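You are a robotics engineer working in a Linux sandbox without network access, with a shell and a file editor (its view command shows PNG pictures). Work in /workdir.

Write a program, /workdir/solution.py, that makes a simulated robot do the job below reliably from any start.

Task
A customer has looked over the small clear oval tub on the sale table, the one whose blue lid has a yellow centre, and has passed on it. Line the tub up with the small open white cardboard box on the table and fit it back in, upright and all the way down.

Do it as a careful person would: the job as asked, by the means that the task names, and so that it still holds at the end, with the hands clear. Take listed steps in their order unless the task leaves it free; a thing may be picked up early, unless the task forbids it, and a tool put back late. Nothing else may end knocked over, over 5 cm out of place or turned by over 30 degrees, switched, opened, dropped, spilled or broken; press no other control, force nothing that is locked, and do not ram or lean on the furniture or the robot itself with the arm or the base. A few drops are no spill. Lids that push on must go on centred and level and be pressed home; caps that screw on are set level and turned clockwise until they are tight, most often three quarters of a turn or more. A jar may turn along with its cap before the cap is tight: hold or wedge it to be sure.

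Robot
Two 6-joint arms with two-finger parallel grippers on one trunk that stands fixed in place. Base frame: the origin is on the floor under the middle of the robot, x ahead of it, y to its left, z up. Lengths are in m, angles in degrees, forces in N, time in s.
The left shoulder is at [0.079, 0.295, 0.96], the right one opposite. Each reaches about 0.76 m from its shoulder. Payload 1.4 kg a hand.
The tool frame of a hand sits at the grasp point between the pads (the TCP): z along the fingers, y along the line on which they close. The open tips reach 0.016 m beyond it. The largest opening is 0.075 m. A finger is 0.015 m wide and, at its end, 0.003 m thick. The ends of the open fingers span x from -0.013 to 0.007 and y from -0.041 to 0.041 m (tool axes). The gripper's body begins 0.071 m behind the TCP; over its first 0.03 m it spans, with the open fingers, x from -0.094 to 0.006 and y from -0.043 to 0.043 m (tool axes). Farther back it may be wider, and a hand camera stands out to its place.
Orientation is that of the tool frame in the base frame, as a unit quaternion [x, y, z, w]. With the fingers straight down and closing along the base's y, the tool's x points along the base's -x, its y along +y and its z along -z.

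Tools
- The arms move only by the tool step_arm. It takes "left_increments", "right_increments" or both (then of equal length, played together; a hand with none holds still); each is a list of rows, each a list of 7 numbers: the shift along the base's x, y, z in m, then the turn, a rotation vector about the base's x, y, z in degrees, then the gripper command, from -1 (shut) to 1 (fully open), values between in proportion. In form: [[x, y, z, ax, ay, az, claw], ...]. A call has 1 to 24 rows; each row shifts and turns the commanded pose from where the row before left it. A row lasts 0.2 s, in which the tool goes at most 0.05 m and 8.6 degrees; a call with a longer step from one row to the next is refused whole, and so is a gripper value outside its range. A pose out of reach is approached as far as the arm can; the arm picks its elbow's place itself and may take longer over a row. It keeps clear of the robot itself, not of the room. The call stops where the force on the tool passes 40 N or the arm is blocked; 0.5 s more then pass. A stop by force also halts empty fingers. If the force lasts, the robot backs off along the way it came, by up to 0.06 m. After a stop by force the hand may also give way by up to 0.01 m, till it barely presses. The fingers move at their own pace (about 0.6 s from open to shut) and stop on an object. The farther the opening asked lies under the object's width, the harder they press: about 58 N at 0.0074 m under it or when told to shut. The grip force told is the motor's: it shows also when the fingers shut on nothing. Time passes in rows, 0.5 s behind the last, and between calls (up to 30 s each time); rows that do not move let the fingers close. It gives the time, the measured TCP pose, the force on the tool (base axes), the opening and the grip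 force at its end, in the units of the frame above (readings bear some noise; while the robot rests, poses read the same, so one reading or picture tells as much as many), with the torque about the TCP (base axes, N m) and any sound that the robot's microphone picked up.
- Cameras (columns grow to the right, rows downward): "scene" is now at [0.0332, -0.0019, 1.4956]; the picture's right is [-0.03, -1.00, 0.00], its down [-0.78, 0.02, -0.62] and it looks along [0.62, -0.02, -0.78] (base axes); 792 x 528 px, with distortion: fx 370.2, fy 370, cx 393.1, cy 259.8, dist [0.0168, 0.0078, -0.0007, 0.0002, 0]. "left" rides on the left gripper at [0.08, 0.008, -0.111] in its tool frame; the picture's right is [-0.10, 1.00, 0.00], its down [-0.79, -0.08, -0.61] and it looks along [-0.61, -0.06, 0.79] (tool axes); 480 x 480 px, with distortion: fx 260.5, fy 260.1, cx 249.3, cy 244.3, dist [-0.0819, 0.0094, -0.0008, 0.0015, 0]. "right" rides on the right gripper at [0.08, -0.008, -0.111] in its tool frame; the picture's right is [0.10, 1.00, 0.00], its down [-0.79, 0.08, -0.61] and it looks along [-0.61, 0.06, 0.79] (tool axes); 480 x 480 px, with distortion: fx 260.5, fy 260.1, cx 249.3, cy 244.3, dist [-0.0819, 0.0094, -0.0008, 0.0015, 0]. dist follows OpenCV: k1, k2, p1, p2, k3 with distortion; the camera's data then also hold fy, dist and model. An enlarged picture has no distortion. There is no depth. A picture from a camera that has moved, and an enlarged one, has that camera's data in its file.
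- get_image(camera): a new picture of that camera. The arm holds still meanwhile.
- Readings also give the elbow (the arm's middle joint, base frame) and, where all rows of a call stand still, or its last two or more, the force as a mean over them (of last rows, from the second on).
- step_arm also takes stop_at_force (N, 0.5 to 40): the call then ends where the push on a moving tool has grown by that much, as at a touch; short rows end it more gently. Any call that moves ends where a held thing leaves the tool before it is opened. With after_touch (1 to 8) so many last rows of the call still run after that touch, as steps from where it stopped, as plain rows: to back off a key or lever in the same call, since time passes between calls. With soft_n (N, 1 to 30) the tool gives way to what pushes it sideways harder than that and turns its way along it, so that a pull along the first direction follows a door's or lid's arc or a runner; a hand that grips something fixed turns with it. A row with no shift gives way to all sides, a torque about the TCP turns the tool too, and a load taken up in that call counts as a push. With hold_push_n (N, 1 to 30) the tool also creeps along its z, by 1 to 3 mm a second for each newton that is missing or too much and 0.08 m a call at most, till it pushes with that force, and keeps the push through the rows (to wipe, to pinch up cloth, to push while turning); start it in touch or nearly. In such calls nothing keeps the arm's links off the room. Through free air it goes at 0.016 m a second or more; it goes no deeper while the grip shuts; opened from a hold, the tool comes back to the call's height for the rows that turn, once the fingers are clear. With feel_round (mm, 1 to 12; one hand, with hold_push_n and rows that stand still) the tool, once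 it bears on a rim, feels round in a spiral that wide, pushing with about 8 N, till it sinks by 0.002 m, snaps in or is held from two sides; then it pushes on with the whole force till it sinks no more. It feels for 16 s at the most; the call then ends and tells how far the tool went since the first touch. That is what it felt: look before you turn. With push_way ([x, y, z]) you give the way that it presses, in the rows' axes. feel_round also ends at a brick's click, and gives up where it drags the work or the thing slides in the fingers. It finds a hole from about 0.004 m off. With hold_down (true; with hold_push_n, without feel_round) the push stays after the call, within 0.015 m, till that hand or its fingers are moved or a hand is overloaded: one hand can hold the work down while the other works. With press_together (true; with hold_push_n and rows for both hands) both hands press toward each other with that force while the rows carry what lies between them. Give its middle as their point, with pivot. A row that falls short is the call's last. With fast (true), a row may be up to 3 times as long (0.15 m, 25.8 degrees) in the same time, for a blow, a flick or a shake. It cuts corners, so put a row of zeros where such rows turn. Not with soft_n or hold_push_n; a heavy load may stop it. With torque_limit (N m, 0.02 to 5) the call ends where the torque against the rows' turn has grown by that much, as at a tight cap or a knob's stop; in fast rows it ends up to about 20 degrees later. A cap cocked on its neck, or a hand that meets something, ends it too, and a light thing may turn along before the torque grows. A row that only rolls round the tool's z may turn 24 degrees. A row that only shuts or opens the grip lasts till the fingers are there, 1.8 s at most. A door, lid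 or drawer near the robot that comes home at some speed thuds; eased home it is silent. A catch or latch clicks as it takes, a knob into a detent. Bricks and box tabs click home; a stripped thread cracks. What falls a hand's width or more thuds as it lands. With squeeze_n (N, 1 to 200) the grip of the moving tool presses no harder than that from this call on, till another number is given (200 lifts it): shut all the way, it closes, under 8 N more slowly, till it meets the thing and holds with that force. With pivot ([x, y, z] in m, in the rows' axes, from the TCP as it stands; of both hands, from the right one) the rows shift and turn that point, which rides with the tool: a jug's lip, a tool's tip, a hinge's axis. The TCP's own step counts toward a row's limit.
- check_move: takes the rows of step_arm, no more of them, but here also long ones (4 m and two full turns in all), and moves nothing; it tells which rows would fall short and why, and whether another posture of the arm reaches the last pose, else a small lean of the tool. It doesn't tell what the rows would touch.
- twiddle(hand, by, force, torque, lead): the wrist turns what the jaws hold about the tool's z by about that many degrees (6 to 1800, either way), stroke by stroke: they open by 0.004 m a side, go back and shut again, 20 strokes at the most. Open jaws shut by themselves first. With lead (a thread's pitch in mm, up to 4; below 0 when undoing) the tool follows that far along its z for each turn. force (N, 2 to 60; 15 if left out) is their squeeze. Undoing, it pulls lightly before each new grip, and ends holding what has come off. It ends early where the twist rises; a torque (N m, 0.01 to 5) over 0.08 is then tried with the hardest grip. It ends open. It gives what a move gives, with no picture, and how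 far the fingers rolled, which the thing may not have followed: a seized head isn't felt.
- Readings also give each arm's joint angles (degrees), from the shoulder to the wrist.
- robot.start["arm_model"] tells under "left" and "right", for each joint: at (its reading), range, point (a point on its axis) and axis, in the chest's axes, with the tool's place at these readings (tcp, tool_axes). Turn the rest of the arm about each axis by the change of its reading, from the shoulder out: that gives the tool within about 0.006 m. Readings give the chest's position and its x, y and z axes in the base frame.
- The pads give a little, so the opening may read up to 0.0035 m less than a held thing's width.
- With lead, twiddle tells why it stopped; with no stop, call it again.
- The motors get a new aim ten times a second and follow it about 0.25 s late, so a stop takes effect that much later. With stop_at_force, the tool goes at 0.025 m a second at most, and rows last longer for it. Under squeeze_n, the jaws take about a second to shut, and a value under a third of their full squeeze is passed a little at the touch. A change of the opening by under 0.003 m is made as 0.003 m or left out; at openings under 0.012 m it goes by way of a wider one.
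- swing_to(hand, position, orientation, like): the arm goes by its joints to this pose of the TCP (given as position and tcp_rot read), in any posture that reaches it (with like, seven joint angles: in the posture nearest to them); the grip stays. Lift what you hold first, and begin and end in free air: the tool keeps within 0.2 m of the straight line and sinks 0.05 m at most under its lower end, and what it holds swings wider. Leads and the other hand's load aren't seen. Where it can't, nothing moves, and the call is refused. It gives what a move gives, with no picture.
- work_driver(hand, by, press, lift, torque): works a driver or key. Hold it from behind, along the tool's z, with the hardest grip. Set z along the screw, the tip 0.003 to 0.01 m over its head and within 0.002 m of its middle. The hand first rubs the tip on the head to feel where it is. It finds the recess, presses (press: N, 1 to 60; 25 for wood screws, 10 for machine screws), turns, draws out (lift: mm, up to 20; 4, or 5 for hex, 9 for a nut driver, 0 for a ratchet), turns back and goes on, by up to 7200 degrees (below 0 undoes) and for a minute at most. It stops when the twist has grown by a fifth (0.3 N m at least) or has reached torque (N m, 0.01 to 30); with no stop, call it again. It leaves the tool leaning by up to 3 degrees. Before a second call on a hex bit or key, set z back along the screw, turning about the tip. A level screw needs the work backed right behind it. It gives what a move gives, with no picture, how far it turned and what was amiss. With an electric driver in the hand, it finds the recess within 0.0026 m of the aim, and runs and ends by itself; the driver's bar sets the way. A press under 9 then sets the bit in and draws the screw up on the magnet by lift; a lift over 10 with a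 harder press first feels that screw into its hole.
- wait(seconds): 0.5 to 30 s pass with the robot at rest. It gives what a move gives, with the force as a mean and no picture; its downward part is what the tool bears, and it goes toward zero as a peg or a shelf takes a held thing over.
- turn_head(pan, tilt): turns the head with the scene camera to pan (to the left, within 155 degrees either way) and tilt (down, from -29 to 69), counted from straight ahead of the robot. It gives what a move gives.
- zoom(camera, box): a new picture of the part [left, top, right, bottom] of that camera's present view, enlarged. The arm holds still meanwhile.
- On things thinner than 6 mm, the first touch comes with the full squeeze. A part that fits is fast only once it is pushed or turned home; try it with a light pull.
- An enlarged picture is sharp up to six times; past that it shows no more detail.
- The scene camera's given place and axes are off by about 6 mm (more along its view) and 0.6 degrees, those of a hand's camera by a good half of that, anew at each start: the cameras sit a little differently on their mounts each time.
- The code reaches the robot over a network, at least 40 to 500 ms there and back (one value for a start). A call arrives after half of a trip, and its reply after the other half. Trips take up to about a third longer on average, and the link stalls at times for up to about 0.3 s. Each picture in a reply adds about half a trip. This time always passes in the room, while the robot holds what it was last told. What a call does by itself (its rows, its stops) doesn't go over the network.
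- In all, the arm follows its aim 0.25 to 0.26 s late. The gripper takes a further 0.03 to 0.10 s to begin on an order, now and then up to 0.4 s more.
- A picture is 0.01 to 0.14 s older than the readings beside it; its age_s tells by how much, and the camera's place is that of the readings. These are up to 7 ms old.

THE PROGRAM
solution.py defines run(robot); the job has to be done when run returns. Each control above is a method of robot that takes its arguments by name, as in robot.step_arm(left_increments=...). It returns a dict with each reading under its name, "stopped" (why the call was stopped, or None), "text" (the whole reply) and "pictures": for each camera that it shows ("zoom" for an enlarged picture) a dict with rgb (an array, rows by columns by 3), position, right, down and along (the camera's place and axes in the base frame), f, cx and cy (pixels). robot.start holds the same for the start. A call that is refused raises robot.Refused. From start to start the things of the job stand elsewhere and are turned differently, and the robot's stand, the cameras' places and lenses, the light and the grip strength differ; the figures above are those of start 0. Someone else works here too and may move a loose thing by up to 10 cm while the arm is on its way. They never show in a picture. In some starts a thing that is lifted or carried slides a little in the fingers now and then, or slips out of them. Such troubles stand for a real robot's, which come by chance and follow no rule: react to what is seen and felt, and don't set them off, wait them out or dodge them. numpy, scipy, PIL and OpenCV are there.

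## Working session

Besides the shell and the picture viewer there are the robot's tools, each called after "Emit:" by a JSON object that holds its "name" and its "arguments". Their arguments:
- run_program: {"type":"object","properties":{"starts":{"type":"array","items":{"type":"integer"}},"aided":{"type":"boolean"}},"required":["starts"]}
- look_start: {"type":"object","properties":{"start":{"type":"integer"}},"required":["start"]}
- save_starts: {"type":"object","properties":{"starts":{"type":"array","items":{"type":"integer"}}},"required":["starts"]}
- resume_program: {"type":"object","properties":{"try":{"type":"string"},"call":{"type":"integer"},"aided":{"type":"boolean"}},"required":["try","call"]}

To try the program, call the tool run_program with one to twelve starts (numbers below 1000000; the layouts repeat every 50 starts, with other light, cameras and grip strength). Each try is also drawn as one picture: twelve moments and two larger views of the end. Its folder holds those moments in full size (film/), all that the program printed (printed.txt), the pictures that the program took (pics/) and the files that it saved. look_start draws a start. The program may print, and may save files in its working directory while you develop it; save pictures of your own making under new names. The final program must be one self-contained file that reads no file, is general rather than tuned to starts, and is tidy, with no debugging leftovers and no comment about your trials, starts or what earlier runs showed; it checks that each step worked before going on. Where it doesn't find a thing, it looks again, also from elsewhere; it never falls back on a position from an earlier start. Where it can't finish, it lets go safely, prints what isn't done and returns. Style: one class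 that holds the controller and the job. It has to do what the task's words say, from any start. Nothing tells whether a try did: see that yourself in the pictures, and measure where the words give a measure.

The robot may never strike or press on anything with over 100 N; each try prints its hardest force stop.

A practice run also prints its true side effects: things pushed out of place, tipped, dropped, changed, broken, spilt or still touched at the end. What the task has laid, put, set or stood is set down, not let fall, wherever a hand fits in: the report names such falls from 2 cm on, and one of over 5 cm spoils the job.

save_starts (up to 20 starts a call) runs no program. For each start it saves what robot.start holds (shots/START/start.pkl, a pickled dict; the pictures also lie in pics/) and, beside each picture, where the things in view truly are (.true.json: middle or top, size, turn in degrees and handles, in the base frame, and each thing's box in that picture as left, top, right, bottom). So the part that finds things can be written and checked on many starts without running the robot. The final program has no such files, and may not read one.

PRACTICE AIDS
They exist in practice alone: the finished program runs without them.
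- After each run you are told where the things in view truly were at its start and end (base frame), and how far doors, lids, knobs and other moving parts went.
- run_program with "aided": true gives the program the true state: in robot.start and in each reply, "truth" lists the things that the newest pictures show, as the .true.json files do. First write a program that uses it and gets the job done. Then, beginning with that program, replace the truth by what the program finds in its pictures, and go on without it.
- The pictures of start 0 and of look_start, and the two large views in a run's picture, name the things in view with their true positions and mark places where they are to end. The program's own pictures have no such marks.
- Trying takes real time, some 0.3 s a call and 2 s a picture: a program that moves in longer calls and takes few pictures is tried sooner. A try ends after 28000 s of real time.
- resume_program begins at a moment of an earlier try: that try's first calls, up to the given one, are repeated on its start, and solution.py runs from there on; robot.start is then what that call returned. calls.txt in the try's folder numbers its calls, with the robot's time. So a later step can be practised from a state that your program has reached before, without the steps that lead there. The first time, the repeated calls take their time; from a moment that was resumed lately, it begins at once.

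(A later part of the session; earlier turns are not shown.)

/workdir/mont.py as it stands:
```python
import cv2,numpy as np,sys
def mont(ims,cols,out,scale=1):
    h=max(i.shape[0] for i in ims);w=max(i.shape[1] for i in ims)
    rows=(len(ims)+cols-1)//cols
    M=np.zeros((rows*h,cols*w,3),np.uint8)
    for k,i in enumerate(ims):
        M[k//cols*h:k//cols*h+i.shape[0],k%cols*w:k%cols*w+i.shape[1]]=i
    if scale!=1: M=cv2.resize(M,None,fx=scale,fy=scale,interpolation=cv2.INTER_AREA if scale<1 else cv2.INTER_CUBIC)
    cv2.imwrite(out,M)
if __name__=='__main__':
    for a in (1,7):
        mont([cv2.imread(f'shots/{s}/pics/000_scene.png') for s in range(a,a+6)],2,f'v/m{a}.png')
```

View /workdir/v/m1.png

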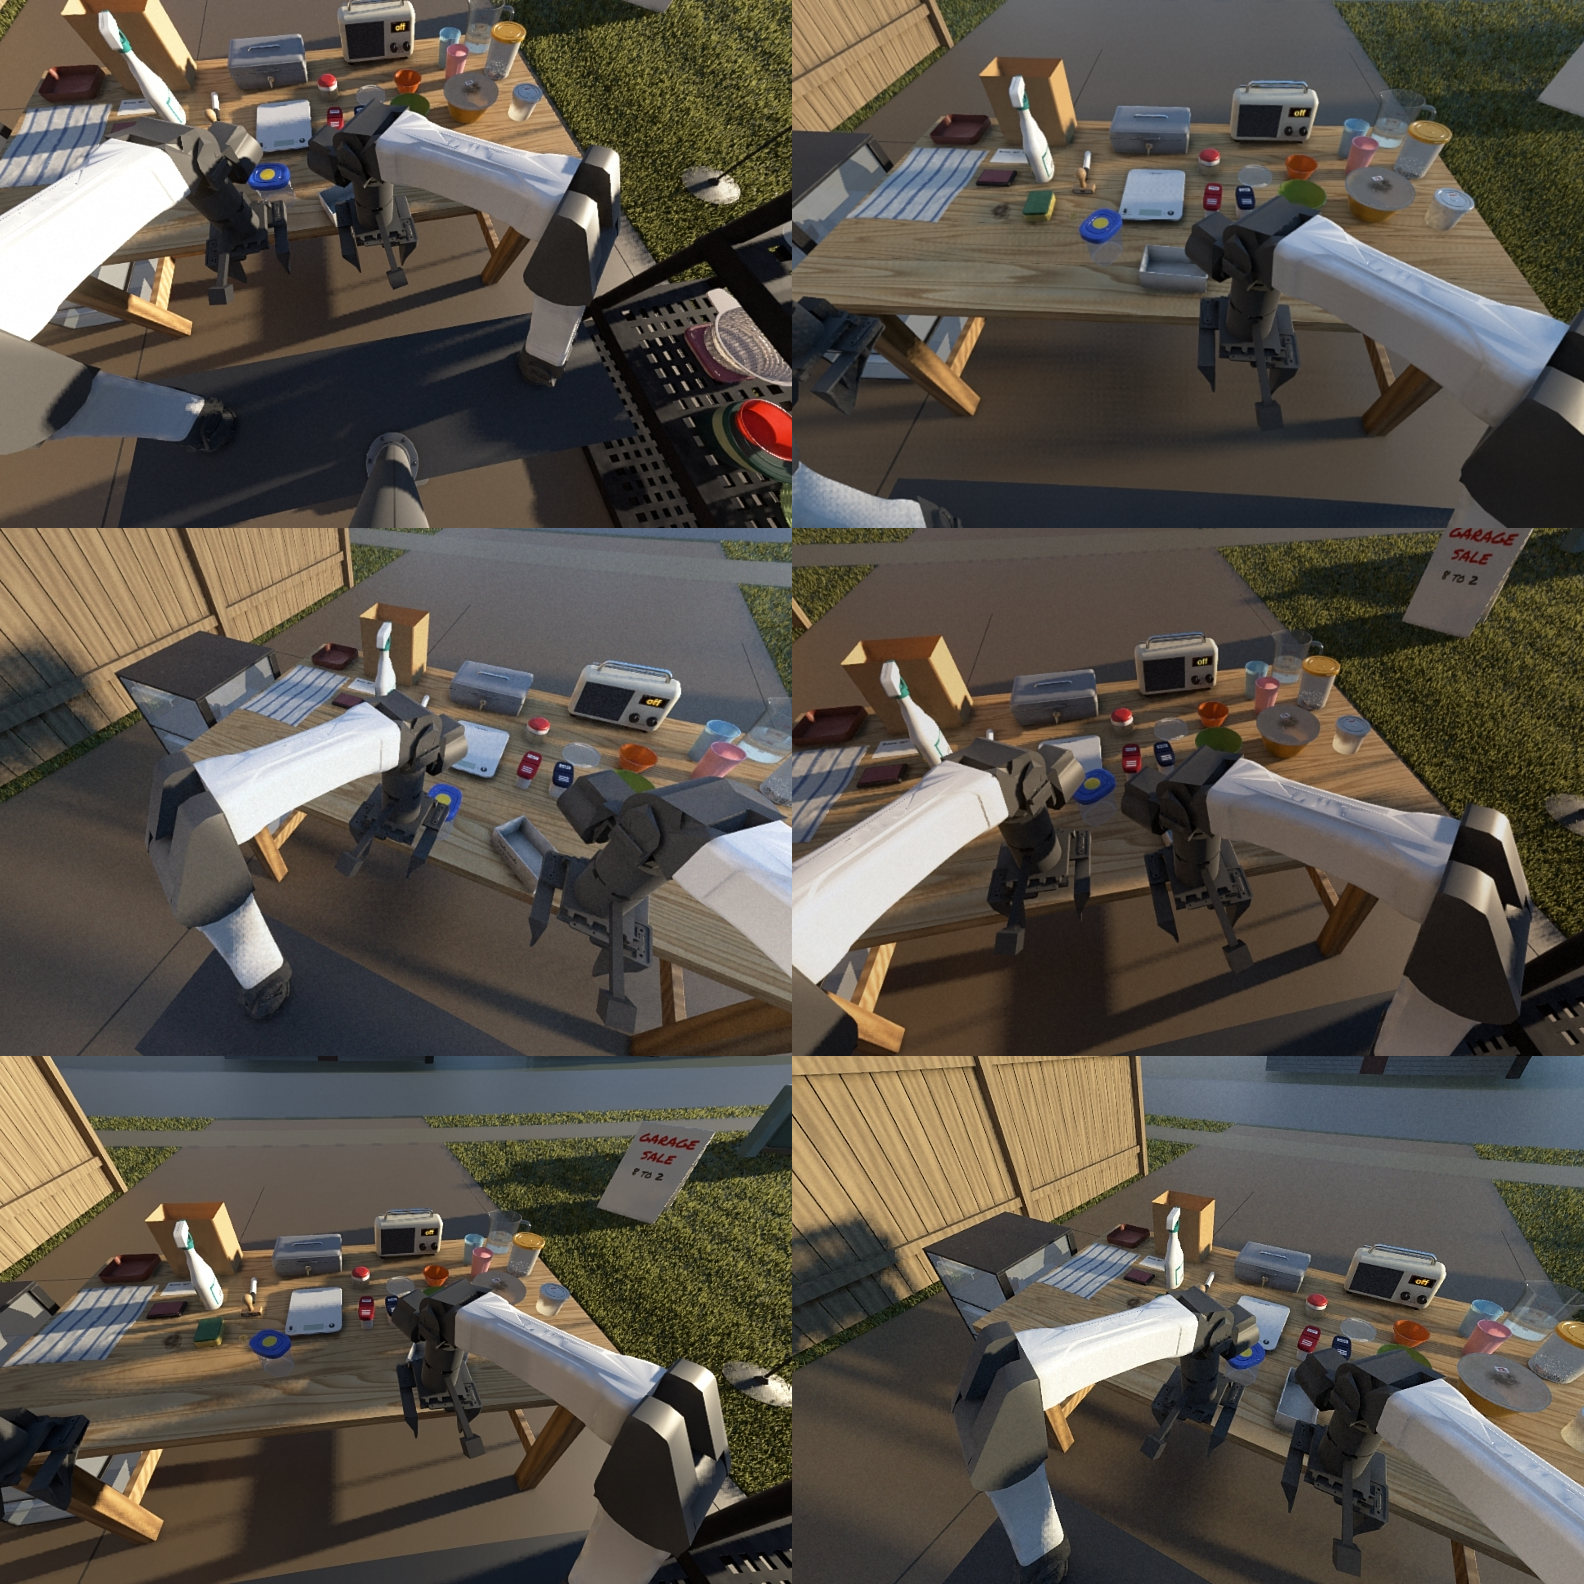

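View /workdir/v/m7.png

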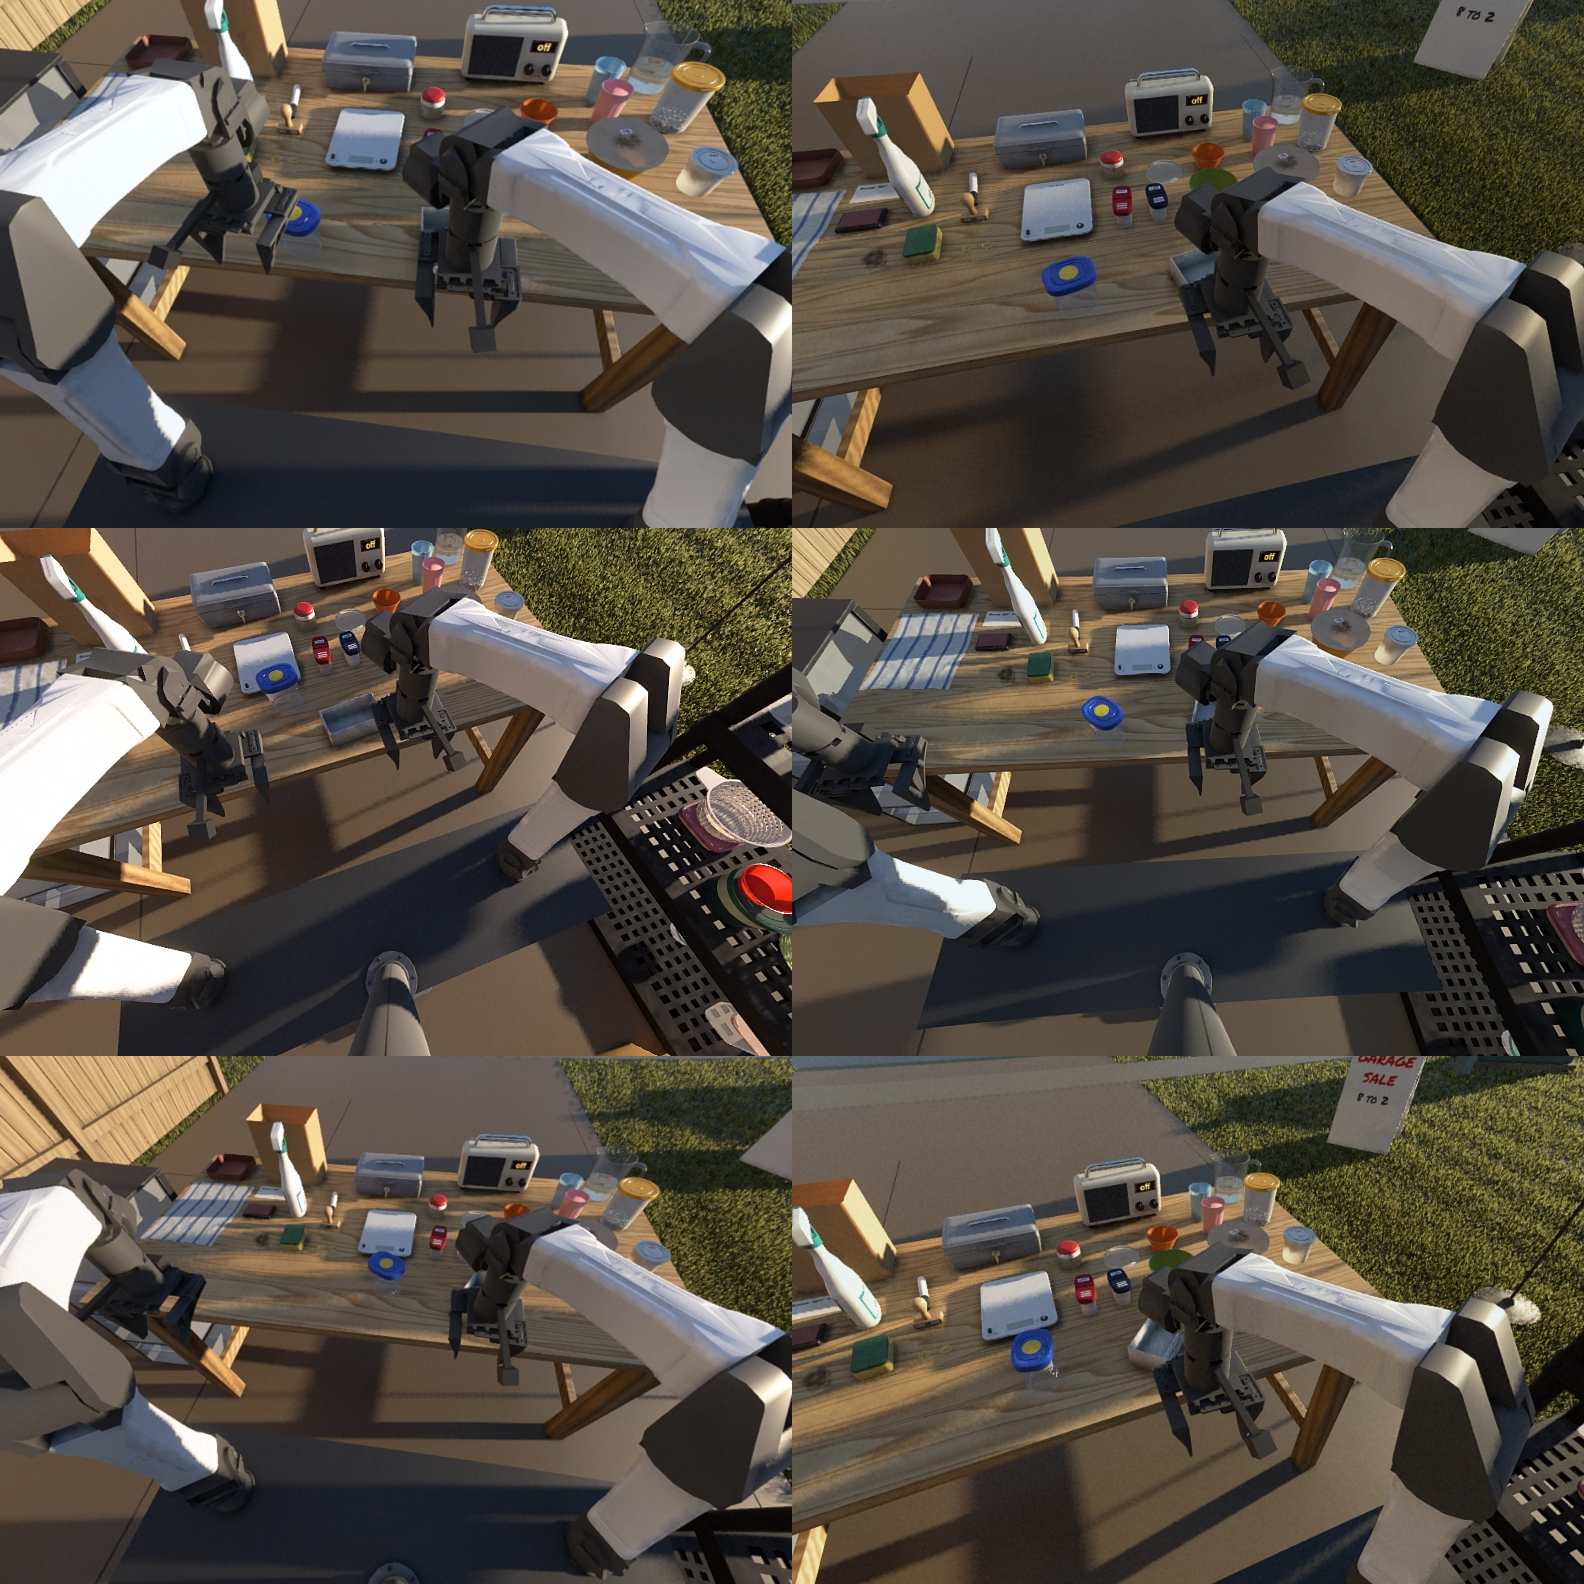

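```bash
cd /workdir; ls; cat > kin.py <<'E'
import numpy as np, pickle
from scipy.spatial.transform import Rotation as Rot
def rot(axis,a):
    x,y,z=axis;c,s=np.cos(a),np.sin(a);C=1-c
    return np.array([[c+x*x*C,x*y*C-z*s,x*z*C+y*s],[y*x*C+z*s,c+y*y*C,y*z*C-x*s],[z*x*C-y*s,z*y*C+x*s,c+z*z*C]])
class Arm:
    def __init__(s,start,side):
        m=start['arm_model'][side]; J=[0,1,3,4,5,6]
        C=np.array(start['chest axes']).T; c=np.array(start['chest position'])
        s.at=np.radians(m['at'])[J]; s.rng=np.radians(m['range'])[J]
        s.pt=np.array(m['point'])[J]@C.T+c; a=np.array(m['axis'])[J]@C.T; s.ax=a/np.linalg.norm(a,axis=1)[:,None]
        s.p0=C@np.array(m['tcp'])+c; s.R0=Rot.from_matrix(C@np.array(m['tool_axes']).T).as_matrix()
    def fk(s,q):
        R=np.eye(3);t=np.zeros(3);P=[];A=[]
        for i in range(6):
            P.append(R@s.pt[i]+t);A.append(R@s.ax[i])
            Q=rot(s.ax[i],q[i]-s.at[i]); t=t+R@(s.pt[i]-Q@s.pt[i]); R=R@Q
        return R@s.p0+t,R@s.R0,np.array(P),np.array(A)
    def ik(s,p,R,q=None,n=60):
        q=s.at.copy() if q is None else q.copy()
        for _ in range(n):
            pp,RR,P,A=s.fk(q)
            e=np.r_[p-pp,0.2*Rot.from_matrix(R@RR.T).as_rotvec()]
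            if np.linalg.norm(e)<2e-4: break
            J=np.r_[np.cross(A,pp-P).T,0.2*A.T]
            d=J.T@np.linalg.solve(J@J.T+1e-4*np.eye(6),e)
            q=np.clip(q+d*min(1,0.4/np.abs(d).max()),s.rng[:,0],s.rng[:,1])
        return q,np.linalg.norm(e)
def tool(az,tilt):
    return Rot.from_euler('ZY',[az,180-tilt],degrees=True).as_matrix()
if __name__=='__main__':
    d=pickle.load(open('shots/0/start.pkl','rb'))
    for side in('left','right'):
        a=Arm(d,side)
        print(side,np.round(a.fk(np.zeros(6))[2],3), np.round(a.fk(np.zeros(6))[3],2),a.fk(np.zeros(6))[:2])
    for p in ([.62,.15,.875],[.72,.08,.875],[.52,.22,.875],[.58,-.1,.875],[.64,-.2,.875]):
      for tilt in(0,30,45,60):
        for side in('left','right'):
            a=Arm(d,side)
            print(p,tilt,side[0],''.join('#' if a.ik(np.array(p),tool(az,tilt))[1]<1e-3 else '.' for az in range(-150,151,10)))
    for s in range(30):
        d=pickle.load(open(f'shots/{s}/start.pkl','rb'));print(s,d['left_position'],d['right_position'],d['head pan, tilt'],d['chest position'],d['pictures']['scene']['f'],d['pictures']['left']['f'],d['pictures']['right']['f'],d['left_grip_width'])
E
python3 kin.py
```

```text
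ls.py
mont.py
pics
shots
start0
v
left [[ 0.06   0.3    0.919]
 [ 0.08   0.3    0.96 ]
 [ 0.08   0.3    1.224]
 [ 0.02   0.3    1.469]
 [-0.02   0.3    1.543]
 [ 0.02   0.265  1.543]] [[ 0.  0. -1.]
 [ 0.  1.  0.]
 [ 0.  1.  0.]
 [ 0.  1.  0.]
 [-1.  0.  0.]
 [ 0.  1. -0.]] (array([0.06389271, 0.13379442, 1.54306029]), array([[ 9.99999947e-01, -5.35485851e-05, -3.20986820e-04],
       [-3.20985276e-04,  2.88417172e-05, -9.99999948e-01],
       [ 5.35578402e-05,  9.99999998e-01,  2.88245273e-05]]))
right [[ 0.06  -0.3    0.919]
 [ 0.08  -0.3    0.96 ]
 [ 0.08  -0.3    1.224]
 [ 0.02  -0.3    1.469]
 [-0.02  -0.3    1.543]
 [ 0.02  -0.265  1.543]] [[ 0.  0.  1.]
 [ 0.  1.  0.]
 [ 0.  1.  0.]
 [ 0.  1. -0.]
 [ 1. -0. -0.]
 [ 0.  1. -0.]] (array([ 0.06372834, -0.13358878,  1.54315863]), array([[ 9.99999975e-01, -9.68076064e-09,  2.24220546e-04],
       [-2.24220546e-04, -1.99408005e-05,  9.99999975e-01],
       [-5.20962326e-09, -1.00000000e+00, -1.99408021e-05]]))
[0.62, 0.15, 0.875] 0 l ...............................
[0.62, 0.15, 0.875] 0 r ...............................
[0.62, 0.15, 0.875] 30 l ..........########.............
[0.62, 0.15, 0.875] 30 r ...............................
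[0.62, 0.15, 0.875] 45 l ........############...........
[0.62, 0.15, 0.875] 45 r ...............................
[0.62, 0.15, 0.875] 60 l .......##############..........
[0.62, 0.15, 0.875] 60 r ...............................
[0.72, 0.08, 0.875] 0 l ...............................
[0.72, 0.08, 0.875] 0 r ...............................
[0.72, 0.08, 0.875] 30 l ...............................
[0.72, 0.08, 0.875] 30 r ...............................
[0.72, 0.08, 0.875] 45 l ...............................
[0.72, 0.08, 0.875] 45 r ...............................
[0.72, 0.08, 0.875] 60 l ...........######..............
[0.72, 0.08, 0.875] 60 r ...............................
[0.52, 0.22, 0.875] 0 l ..###########...###########....
[0.52, 0.22, 0.875] 0 r ...............................
[0.52, 0.22, 0.875] 30 l ....#####################......
[0.52, 0.22, 0.875] 30 r ...............................
[0.52, 0.22, 0.875] 45 l .....###################.......
[0.52, 0.22, 0.875] 45 r ...............................
[0.52, 0.22, 0.875] 60 l ......#################........
[0.52, 0.22, 0.875] 60 r .................######........
[0.58, -0.1, 0.875] 0 l ...............................
[0.58, -0.1, 0.875] 0 r ...............................
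[0.58, -0.1, 0.875] 30 l ...............................
[0.58, -0.1, 0.875] 30 r ............###########........
[0.58, -0.1, 0.875] 45 l ..........####.................
[0.58, -0.1, 0.875] 45 r ...........##############......
[0.58, -0.1, 0.875] 60 l .......##########..............
[0.58, -0.1, 0.875] 60 r ..........###############......
[0.64, -0.2, 0.875] 0 l ...............................
[0.64, -0.2, 0.875] 0 r ...............................
[0.64, -0.2, 0.875] 30 l ...............................
[0.64, -0.2, 0.875] 30 r ..............#####............
[0.64, -0.2, 0.875] 45 l ...............................
[0.64, -0.2, 0.875] 45 r ...........###########.........
[0.64, -0.2, 0.875] 60 l ...............................
[0.64, -0.2, 0.875] 60 r ..........#############........
0 [0.3324, 0.2135, 0.9954] [0.2653, -0.0616, 0.9958] [-1.4, 51.5] [-0.0002, 0.0001, 0.9601] 370.2 260.5 260.5 0.0751
1 [0.2857, 0.1735, 0.9949] [0.2699, -0.0377, 0.9953] [-10.3, 62.3] [-0.0001, -0.0001, 0.9601] 303.9 260.5 260.5 0.075
2 [0.2232, 0.5013, 0.9918] [0.2652, -0.0603, 0.9959] [2.2, 47.7] [-0.0002, 0.0, 0.9602] 383.9 260.5 260.5 0.0749
3 [0.2786, 0.1838, 1.021] [0.257, -0.0883, 1.0271] [25.7, 46.9] [0.0002, -0.0, 0.96] 347.9 260.5 260.5 0.0749
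4 [0.3148, 0.1146, 0.9955] [0.2568, -0.0906, 0.9958] [-11.1, 45.7] [-0.0, -0.0, 0.9599] 389.2 260.5 260.5 0.0751
5 [0.2615, 0.4673, 0.9938] [0.306, -0.1342, 0.9955] [-7.4, 42.7] [0.0, -0.0, 0.96] 320.4 260.5 260.5 0.075
6 [0.2925, 0.162, 0.9954] [0.2673, -0.0497, 0.996] [25.9, 39.9] [-0.0, -0.0, 0.9601] 336.6 260.5 260.5 0.075
7 [0.3322, 0.271, 0.9954] [0.2702, -0.0366, 0.9962] [6.5, 55.0] [-0.0001, -0.0001, 0.9599] 409.5 260.5 260.5 0.0749
8 [0.2748, 0.4444, 0.9932] [0.295, -0.1536, 0.995] [-11.7, 47.6] [-0.0001, 0.0001, 0.96] 415.2 260.5 260.5 0.0749
9 [0.2978, 0.1485, 0.9955] [0.2865, -0.171, 0.9951] [-19.3, 64.3] [0.0001, 0.0, 0.96] 303.2 260.5 260.5 0.075
10 [0.2511, 0.4759, 0.9938] [0.2584, -0.0851, 0.9956] [-3.0, 63.3] [-0.0001, 0.0, 0.96] 302.8 260.5 260.5 0.0751
11 [0.2674, 0.4542, 1.0197] [0.3113, -0.1141, 0.9957] [7.2, 54.9] [0.0001, -0.0002, 0.96] 307.1 260.5 260.5 0.0749
12 [0.2798, 0.438, 0.9912] [0.2877, -0.169, 0.9953] [-21.8, 43.9] [-0.0, -0.0, 0.96] 407.3 260.5 260.5 0.075
13 [0.2916, 0.1618, 0.997] [0.2573, -0.093, 1.0287] [5.0, 44.3] [0.0, -0.0003, 0.9601] 339.7 260.5 260.5 0.0751
14 [0.3072, 0.1355, 0.9969] [0.2572, -0.0918, 0.9948] [15.7, 57.3] [-0.0001, -0.0, 0.9601] 415.7 260.5 260.5 0.075
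15 [0.2816, 0.4363, 0.9935] [0.2971, -0.1505, 0.995] [8.6, 50.6] [0.0002, 0.0002, 0.96] 397.8 260.5 260.5 0.0749
16 [0.2629, 0.4594, 0.9921] [0.3111, -0.1177, 0.9962] [-19.4, 50.1] [-0.0001, -0.0001, 0.96] 315.7 260.5 260.5 0.0749
17 [0.2436, 0.4844, 0.9937] [0.2613, -0.0793, 0.9955] [5.7, 58.5] [0.0001, -0.0001, 0.96] 393.5 260.5 260.5 0.075
18 [0.2545, 0.4734, 0.9941] [0.264, -0.0708, 0.9955] [-4.1, 46.8] [-0.0001, -0.0001, 0.9599] 399.7 260.5 260.5 0.075
19 [0.2762, 0.4477, 0.9945] [0.3066, -0.1394, 0.9987] [-1.2, 41.9] [-0.0002, 0.0, 0.9599] 307.5 260.5 260.5 0.0749
20 [0.246, 0.4819, 0.9936] [0.3133, -0.1125, 0.9954] [-3.2, 47.1] [0.0001, 0.0, 0.9599] 413.6 260.5 260.5 0.075
21 [0.2724, 0.4504, 1.0274] [0.3017, -0.1494, 0.9985] [17.2, 50.4] [-0.0, -0.0, 0.96] 301.6 260.5 260.5 0.075
22 [0.2636, 0.0653, 0.996] [0.2948, -0.1543, 0.9951] [-7.7, 51.8] [-0.0002, 0.0001, 0.9601] 307.9 260.5 260.5 0.075
23 [0.3156, 0.2373, 1.0211] [0.2677, -0.0458, 0.9958] [16.0, 58.6] [-0.0001, -0.0, 0.96] 373.3 260.5 260.5 0.075
24 [0.284, 0.4305, 0.994] [0.3156, -0.2374, 1.0189] [-11.0, 54.1] [-0.0001, 0.0002, 0.96] 314.4 260.5 260.5 0.0749
25 [0.25, 0.478, 0.9951] [0.3057, -0.134, 0.9954] [1.2, 62.4] [-0.0001, 0.0, 0.9601] 349.8 260.5 260.5 0.0749
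26 [0.2655, 0.0669, 1.0247] [0.2802, -0.1807, 1.0188] [-23.3, 63.5] [0.0, 0.0001, 0.9599] 370.4 260.5 260.5 0.0751
27 [0.2666, 0.0643, 0.9958] [0.3242, -0.2246, 0.9953] [-28.2, 59.4] [-0.0, -0.0001, 0.96] 396.3 260.5 260.5 0.075
28 [0.3246, 0.2253, 0.9952] [0.2658, -0.0658, 0.9956] [21.6, 44.8] [-0.0001, -0.0001, 0.9599] 398.8 260.5 260.5 0.075
29 [0.3219, 0.2285, 0.9951] [0.2688, -0.0386, 0.9956] [-2.1, 50.1] [0.0002, 0.0002, 0.9599] 409.4 260.5 260.5 0.075
```

```bash
cd /workdir; cat > base.py <<'E'
import numpy as np, cv2, pickle
from scipy.spatial.transform import Rotation as Rot
def tool(az,tilt):
    return Rot.from_euler('ZY',[az,180-tilt],degrees=True).as_matrix()
class X:
    def __init__(s,robot):
        s.r=robot; s.st=robot.start; s.claw={'left':1,'right':1}; s.log=[]
    def note(s,name,out):
        s.st={**s.st,**out}; s.log.append((name,out)); return out
    def pose(s,h):
        return np.array(s.st[h+'_position']),Rot.from_quat(s.st[h+'_tcp_rot']).as_matrix()
    def move(s,h,p,R=None,step=0.03,deg=7,**kw):
        p0,R0=s.pose(h); R=R0 if R is None else R
        d=np.array(p)-p0; w=np.degrees(Rot.from_matrix(R@R0.T).as_rotvec())
        n=int(max(1,np.ceil(np.linalg.norm(d)/step),np.ceil(np.linalg.norm(w)/deg)))
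        rows=[[*(d/n),*(w/n),s.claw[h]]]*n
        for i in range(0,n,24):
            o=s.note('move',s.r.step_arm(**{h+'_increments':rows[i:i+24]},**kw))
        p1,R1=s.pose(h)
        print('move',h,np.round(p,4),'err',np.round((p1-p)*1e3,1),np.round(np.degrees(Rot.from_matrix(R1@R.T).as_rotvec()),1),o['stopped'],o[h+'_ft_force'],o[h+'_joint angles'],list(o.get('pictures',{})))
        return o
    def pic(s,c): return s.note('pic',s.r.get_image(camera=c))['pictures'][c]
    def proj(s,c,P):
        d=np.array(P)-c['position']; z=d@c['along']
        return np.array([c['cx']+c['f']*(d@c['right'])/z,c['cy']+c['f']*(d@c['down'])/z])
    def zoom_at(s,cam,P,half):
        c=s.pic(cam); u=s.proj(c,P); k=c['f']*half/np.linalg.norm(np.array(P)-c['position'])
        return s.note('zoom',s.r.zoom(camera=cam,box=[int(u[0]-k),int(u[1]-k),int(u[0]+k),int(u[1]+k)]))['pictures']['zoom']
    def truth(s,name):
        return [t for t in s.r.start['truth'] if t['name']==name][0]
    def save(s): pickle.dump(s.log,open('log.pkl','wb'))
E
cat base.py > solution.py; cat >> solution.py <<'E'
def run(robot):
    x=X(robot); print(robot.start['truth'])
    tub=np.array(x.truth('oval tub')['centre']); box=np.array(x.truth('small cardboard tray')['centre'])
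    o=x.move('left',[.25,.45,1.02],tool(0,0)); print(o['text']); print(o.keys())
    x.move('left',[.25,.45,1.02],tool(0,0))
    x.move('right',[.27,-.36,1.02],tool(0,0))
    for pan,tilt in((-80,40),(80,40),(0,50)):
        o=x.note('head',robot.turn_head(pan=pan,tilt=tilt)); print(list(o['pictures']))
    z=x.zoom_at('scene',tub,.09); print({k:(v if k!='rgb' else v.shape) for k,v in z.items()})
    x.zoom_at('scene',box,.11)
    x.move('left',[.36,.176,1.0],tool(0,55))
    x.move('left',[.42,.176,.89],tool(0,55))
    x.pic('left')
    x.zoom_at('scene',[.42,.176,.9],.15)
    x.move('right',[.38,-.05,.93],tool(75,65))
    x.pic('right')
    x.zoom_at('right',[.46,.176,.89],.16)
    x.save()
E
```

```text
(no output)
```

Emit:
{"name": "run_program", "arguments": {"starts": [3], "aided": true}}

```text
start 3: the program ran to its end; ended at 27 s after 19 calls; force stops 0; side effects: none; picture: runs/003_start3/film.png
truly, at the start (base frame, m): oval tub middle [0.538, 0.176, 0.85], turned 1.0 degrees; white box top [0.535, -0.034, 0.804], turned -39.0 degrees; oval tub lid middle [0.538, 0.176, 0.896], turned 1.0 degrees; small cardboard tray middle [0.535, -0.034, 0.827], turned -39.0 degrees
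truly, at the end (base frame, m): oval tub middle [0.538, 0.176, 0.85], turned 1.0 degrees; white box top [0.535, -0.034, 0.804], turned -39.0 degrees; oval tub lid middle [0.538, 0.176, 0.896], turned 1.0 degrees; small cardboard tray middle [0.535, -0.034, 0.827], turned -39.0 degrees; kitchen scale tare button middle [0.764, 0.13, 0.819], slid to -0.0 (shut 0.0, open 0.002); scale power switch middle [0.764, 0.252, 0.822], slid to 0.0 (shut 0.0, open 0.008); pepper-labeled shaker flap middle [0.766, 0.022, 0.865], turned to -0.0 degrees (shut 0.0, open 120.0); coin middle [0.76, 0.35, 0.801], turned 180.0 degrees; salt-labeled shaker flap middle [0.77, -0.067, 0.865], turned to -0.0 degrees (shut 0.0, open 120.0); pepper-labeled shaker middle [0.79, 0.02, 0.83], turned 175.0 degrees; pepper-labeled shaker top middle [0.79, 0.02, 0.858], turned 175.0 degrees; coin middle [0.76, 0.395, 0.801], turned -110.0 degrees; salt-labeled shaker middle [0.79, -0.065, 0.83], turned -176.0 degrees; salt-labeled shaker top middle [0.79, -0.065, 0.858], turned -176.0 degrees; kitchen scale middle [0.85, 0.185, 0.809], turned -90.0 degrees
truly, parts that move: kitchen scale tare button slides from 0 (shut) to 2 (open) mm: -0 at the start, -0 to -0 on the way, -0 at the end; pepper-labeled shaker flap turns from 0 (shut) to 120 (open) degrees: -0 at the start, -0 to -0 on the way, -0 at the end; salt-labeled shaker flap turns from 0 (shut) to 120 (open) degrees: -0 at the start, -0 to -0 on the way, -0 at the end; scale power switch slides from 0 (shut) to 8 (open) mm: 0 at the start, 0 to 0 on the way, 0 at the end
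board tray', 'centre': [0.535, -0.034, 0.827], 'size': [0.085, 0.15, 0.055], 'yaw': -39.0, 'tilt': 0, 'foot_top_z': [0.8, 0.855]}]
move left [0.25 0.45 1.02] err [-3.6  0.2 -1.3] [-0.   0.6  0.2] None [-2.8, -2.2, -1.2] [-32.9, 1.6, 0.0, 94.2, 84.6, 90.3, -32.8] []
time: 2.5
left_position: [0.2464, 0.4502, 1.0187]
left_tcp_rot: [-0.002, 1.0, 0.0, -0.005]
left_ft_force: [-2.8, -2.2, -1.2]
left_wrist_torque: [0.02, 0.06, 0.06]
left_grip_width: 0.0749
left_grasp_force: 0.1
left_joint angles: [-32.9, 1.6, 0.0, 94.2, 84.6, 90.3, -32.8]
left_elbow: [0.0831, 0.3151, 1.2239]
right_position: [0.257, -0.0882, 1.0271]
right_tcp_rot: [-0.001, 1.0, 0.003, -0.002]
right_ft_force: [0.5, 0.3, 0.4]
right_wrist_torque: [-0.02, 0.01, 0.01]
right_grip_width: 0.0749
right_grasp_force: 0.0
right_joint angles: [41.1, 11.8, 0.0, 80.9, 87.4, 89.6, 41.0]
right_elbow: [0.1161, -0.251, 1.2179]
left joints allow a turn about the tool's z of: [80.0, -160.0]
chest position: [0.0002, -0.0, 0.96]
chest axes: [[1.0, 0.0, 0.0], [0.0, 1.0, 0.0], [0.0, 0.0, 1.0]]
head pan, tilt: [25.7, 46.9]
dict_keys(['stopped', 'text', 'time', 'left_position', 'left_tcp_rot', 'left_ft_force', 'left_wrist_torque', 'left_grip_width', 'left_grasp_force', 'left_joint angles', 'left_elbow', 'right_position', 'right_tcp_rot', 'right_ft_force', 'right_wrist_torque', 'right_grip_width', 'right_grasp_force', 'right_joint angles', 'right_elbow', "left joints allow a turn about the tool's z of", 'chest position', 'chest axes', 'head pan, tilt', 'truth', 'pictures'])
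move left [0.25 0.45 1.02] err [ 0.9 -0.3  0.1] [-0.1 -0.2 -0. ] None [-3.9, -0.8, -2.5] [-32.6, 1.8, 0.0, 93.5, 84.5, 89.8, -32.6] []
move right [ 0.27 -0.36  1.02] err [-3.3  0.9  0.1] [-0.1  0.5 -0.1] None [-3.0, 1.0, -2.4] [-13.1, -2.1, 0.0, 97.7, 85.0, 90.2, -13.0] []
[]
[]
[]
{'position': array([ 0.0348, -0.    ,  1.4977]), 'right': array([-9.e-04, -1.e+00,  0.e+00]), 'down': array([-7.658e-01,  7.000e-04, -6.430e-01]), 'along': array([ 6.430e-01, -6.000e-04, -7.658e-01]), 'f': 2428.2, 'cx': 922.8, 'cy': 173.0, 'age_s': 0.037, 'rgb': (524, 792, 3)}
move left [0.36  0.176 1.   ] err [1.7 0.1 4.5] [-0.1 -0.2 -0.5] None [0.4, 0.6, 2.4] [32.8, -22.8, 0.0, 131.3, 20.9, 115.9, 19.9] []
move left [0.42  0.176 0.89 ] err [-1.3 -0.4  1. ] [ 0.  -0.8  0.4] None [-3.2, 0.2, 2.9] [27.0, 0.1, 0.0, 142.5, -15.2, 112.3, 16.2] []
move right [ 0.38 -0.05  0.93] err [ 6.2 -3.4  0.8] [ 0.   0.1 -0.7] None [-2.5, -1.8, 2.6] [22.4, 5.1, 0.0, 131.7, -9.7, 44.6, -28.3] []
```

```bash
cd /workdir; ls -R runs/003_start3; cat runs/003_start3/calls.txt | cut -c1-150
```

```text
runs/003_start3:
calls.txt
film
film.png
log.pkl
pics
printed.txt
solution.py

runs/003_start3/film:
00_0s.png
01_6s.png
02_6s.png
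03_12s.png
04_15s.png
05_16s.png
06_16s.png
07_21s.png
08_22s.png
09_27s.png
10_27s.png
11_27s.png

runs/003_start3/pics:
000_left.json
000_left.png
000_right.json
000_right.png
000_scene.json
000_scene.png
009_scene.json
009_scene.png
010_zoom.json
010_zoom.png
011_scene.json
011_scene.png
012_zoom.json
012_zoom.png
016_left.json
016_left.png
017_scene.json
017_scene.png
018_zoom.json
018_zoom.png
020_right.json
020_right.png
021_right.json
021_right.png
023_zoom.json
023_zoom.png
1 2.5 s step_arm
2 3.5 s step_arm
3 6.4 s step_arm
4 8.9 s turn_head
5 12.1 s turn_head
6 14.4 s turn_head
7 14.7 s get_image
8 15.2 s zoom
9 15.6 s get_image
10 16.1 s zoom
11 19.1 s step_arm
12 20.9 s step_arm
13 21.2 s get_image
14 21.7 s get_image
15 22.1 s zoom
16 25.9 s step_arm
17 26.2 s get_image
18 26.7 s get_image
19 27.2 s zoom
```

View /workdir/runs/003_start3/film.png

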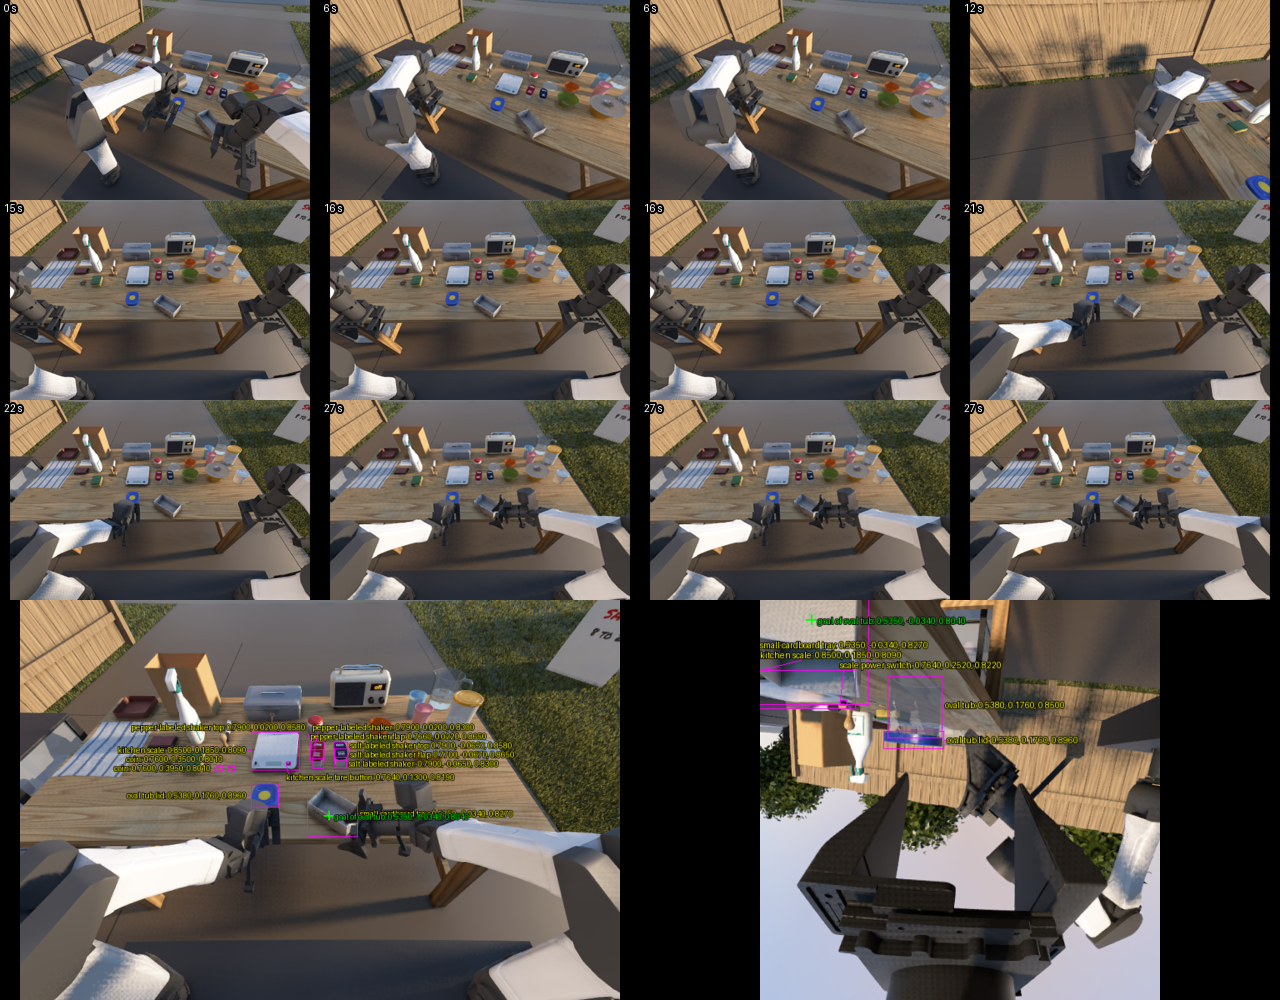

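```bash
cd /workdir; python3 -c "
from mont import *
p='runs/003_start3/pics/'
mont([cv2.imread(p+n+'.png') for n in ['010_zoom','012_zoom','018_zoom']]+[np.hstack([cv2.imread(p+'016_left.png')[::-1,::-1],cv2.imread(p+'021_right.png')[::-1,::-1][:,100:412]])],2,'v/a.png')"
```

```text
(no output)
```

View /workdir/v/a.png

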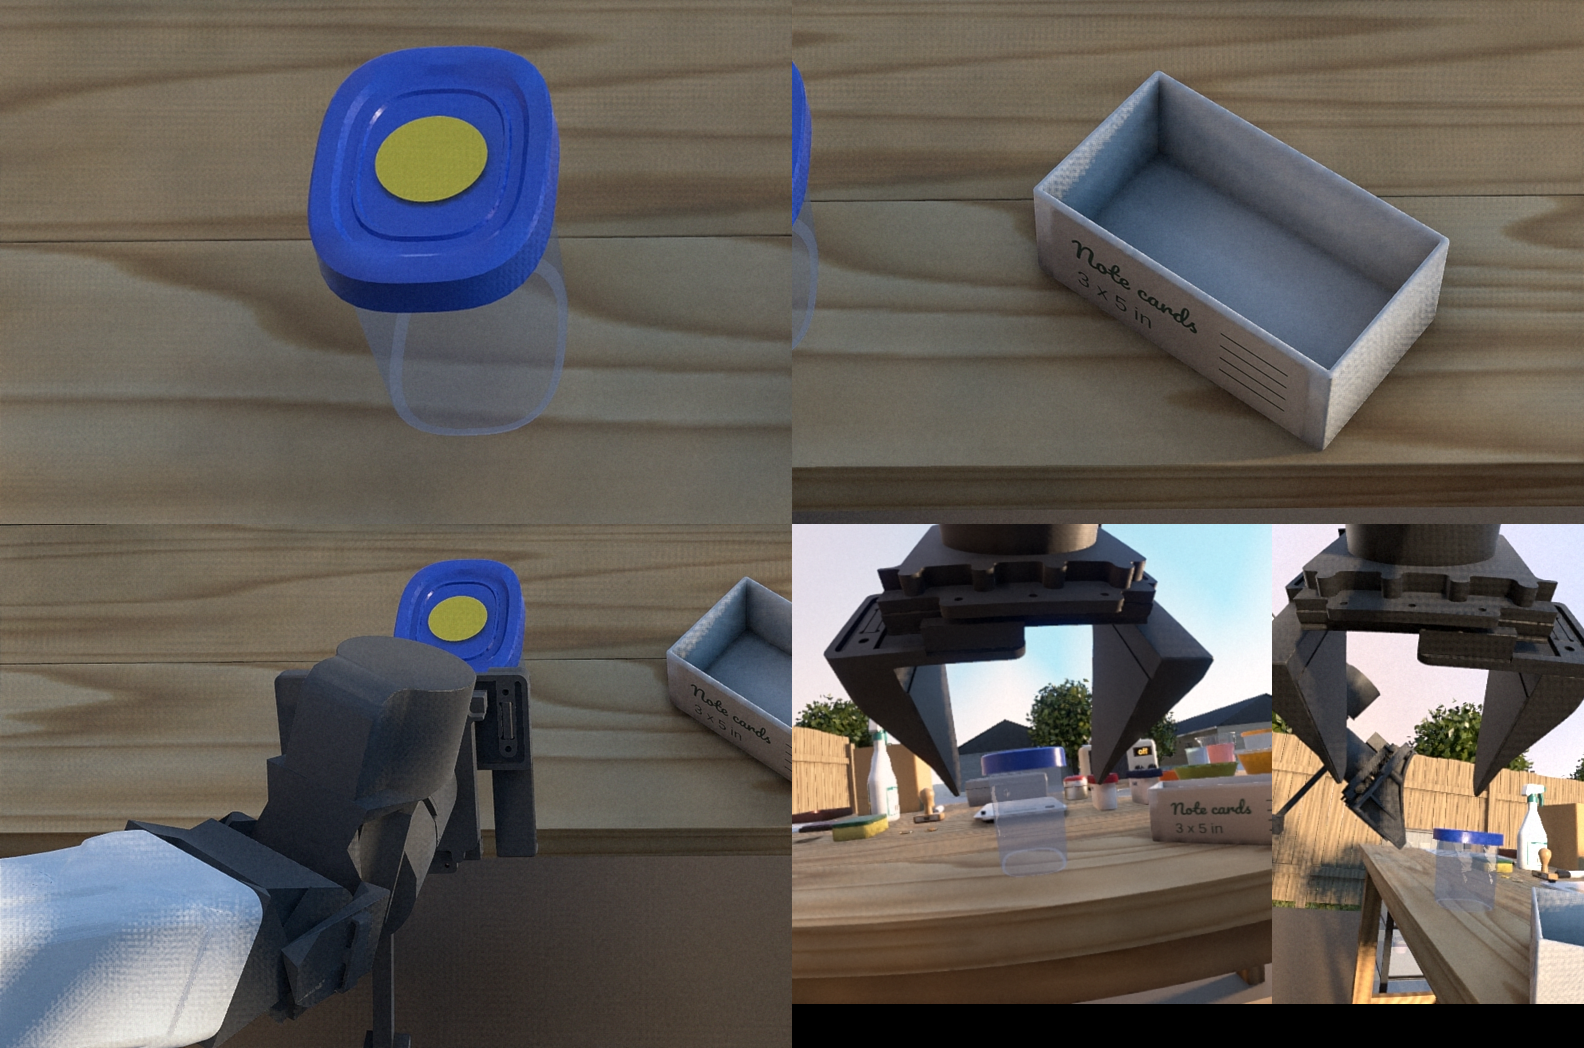

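View /workdir/runs/003_start3/pics/023_zoom.png

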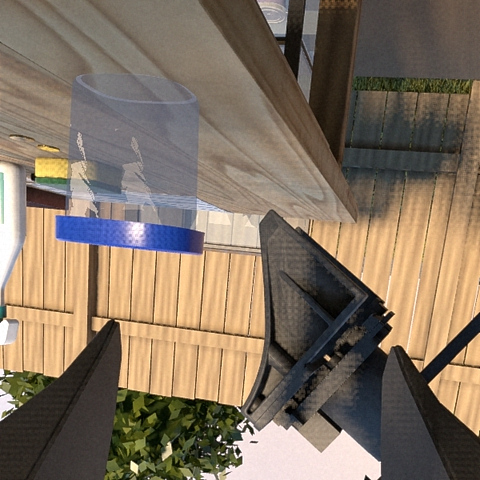

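```bash
cd /workdir; cat runs/003_start3/pics/023_zoom.json; echo; cat runs/003_start3/pics/016_left.json; python3 -c "
import pickle
L=pickle.load(open('runs/003_start3/log.pkl','rb'))
for t in L[-2][1]['truth']: print(t)
for t in L[6][1]['truth']: print(t)
"
```

```text
{"position": [0.3569, -0.1851, 0.9051], "right": [-0.969, 0.2315, -0.0866], "down": [-0.1328, -0.1921, 0.9724], "along": [0.2084, 0.9537, 0.2169], "f": 531.9, "cx": 266.2, "cy": 395.3, "age_s": 0.031}
{"position": [0.2818, 0.1832, 0.8871], "right": [0.0493, 0.9955, 0.0804], "down": [-0.0605, -0.0774, 0.9951], "along": [0.997, -0.0539, 0.0564], "f": 260.5, "cx": 249.3, "cy": 244.3, "fy": 260.1, "dist": [-0.0819, 0.0094, -0.0008, 0.0015, 0], "model": "radial", "age_s": 0.051}{'name': 'oval tub', 'centre': [0.538, 0.176, 0.85], 'size': [0.088, 0.068, 0.1], 'yaw': 1.0, 'tilt': 0, 'foot_top_z': [0.8, 0.9]}
{'name': 'white box', 'top': [0.535, -0.034, 0.804], 'size': [0.079, 0.144], 'yaw': -39.0}
{'name': 'oval tub lid', 'centre': [0.538, 0.176, 0.896], 'size': [0.099, 0.076, 0.016], 'yaw': 1.0, 'tilt': 0, 'foot_top_z': [0.888, 0.904]}
{'name': 'small cardboard tray', 'centre': [0.535, -0.034, 0.827], 'size': [0.085, 0.15, 0.055], 'yaw': -39.0, 'tilt': 0, 'foot_top_z': [0.8, 0.855]}
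{'name': 'kitchen scale tare button', 'centre': [0.764, 0.13, 0.819], 'handles': [[0.764, 0.13, 0.821]], 'moves': 'slides', 'axis': [0.0, 0.0, -1.0], 'now': -0.0, 'shut_open': [0.0, 0.002]}
{'name': 'scale power switch', 'centre': [0.764, 0.252, 0.822], 'handles': [[0.764, 0.252, 0.822]], 'moves': 'slides', 'axis': [0.0, -1.0, 0.0], 'now': 0.0, 'shut_open': [0.0, 0.008]}
{'name': 'pepper-labeled shaker flap', 'centre': [0.766, 0.022, 0.865], 'handles': [[0.742, 0.024, 0.865]], 'moves': 'turns', 'axis': [0.09, 1.0, 0.0], 'pivot': [0.789, 0.02, 0.866], 'now': -0.0, 'shut_open': [0.0, 120.0]}
{'name': 'coin', 'centre': [0.76, 0.35, 0.801], 'size': [0.024, 0.024, 0.002], 'yaw': 180.0, 'tilt': 0, 'foot_top_z': [0.8, 0.802]}
{'name': 'salt-labeled shaker flap', 'centre': [0.77, -0.067, 0.865], 'handles': [[0.75, -0.068, 0.865]], 'moves': 'turns', 'axis': [-0.07, 1.0, 0.0], 'pivot': [0.789, -0.065, 0.866], 'now': -0.0, 'shut_open': [0.0, 120.0]}
{'name': 'pepper-labeled shaker', 'centre': [0.79, 0.02, 0.83], 'size': [0.082, 0.039, 0.06], 'yaw': 175.0, 'tilt': 0, 'foot_top_z': [0.8, 0.86]}
{'name': 'pepper-labeled shaker top', 'centre': [0.79, 0.02, 0.858], 'size': [0.1, 0.047, 0.015], 'yaw': 175.0, 'tilt': 0, 'foot_top_z': [0.851, 0.866]}
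{'name': 'coin', 'centre': [0.76, 0.395, 0.801], 'size': [0.024, 0.024, 0.002], 'yaw': -110.0, 'tilt': 0, 'foot_top_z': [0.8, 0.802]}
{'name': 'salt-labeled shaker', 'centre': [0.79, -0.065, 0.83], 'size': [0.07, 0.039, 0.06], 'yaw': -176.0, 'tilt': 0, 'foot_top_z': [0.8, 0.86]}
{'name': 'salt-labeled shaker top', 'centre': [0.79, -0.065, 0.858], 'size': [0.085, 0.047, 0.015], 'yaw': -176.0, 'tilt': 0, 'foot_top_z': [0.851, 0.866]}
{'name': 'kitchen scale', 'centre': [0.85, 0.185, 0.809], 'size': [0.17, 0.22, 0.018], 'yaw': -90.0, 'tilt': 0, 'foot_top_z': [0.8, 0.818]}
{'name': 'oval tub', 'centre': [0.538, 0.176, 0.85], 'size': [0.088, 0.068, 0.1], 'yaw': 1.0, 'tilt': 0, 'foot_top_z': [0.8, 0.9]}
{'name': 'white box', 'top': [0.535, -0.034, 0.804], 'size': [0.079, 0.144], 'yaw': -39.0}
{'name': 'oval tub lid', 'centre': [0.538, 0.176, 0.896], 'size': [0.099, 0.076, 0.016], 'yaw': 1.0, 'tilt': 0, 'foot_top_z': [0.888, 0.904]}
```

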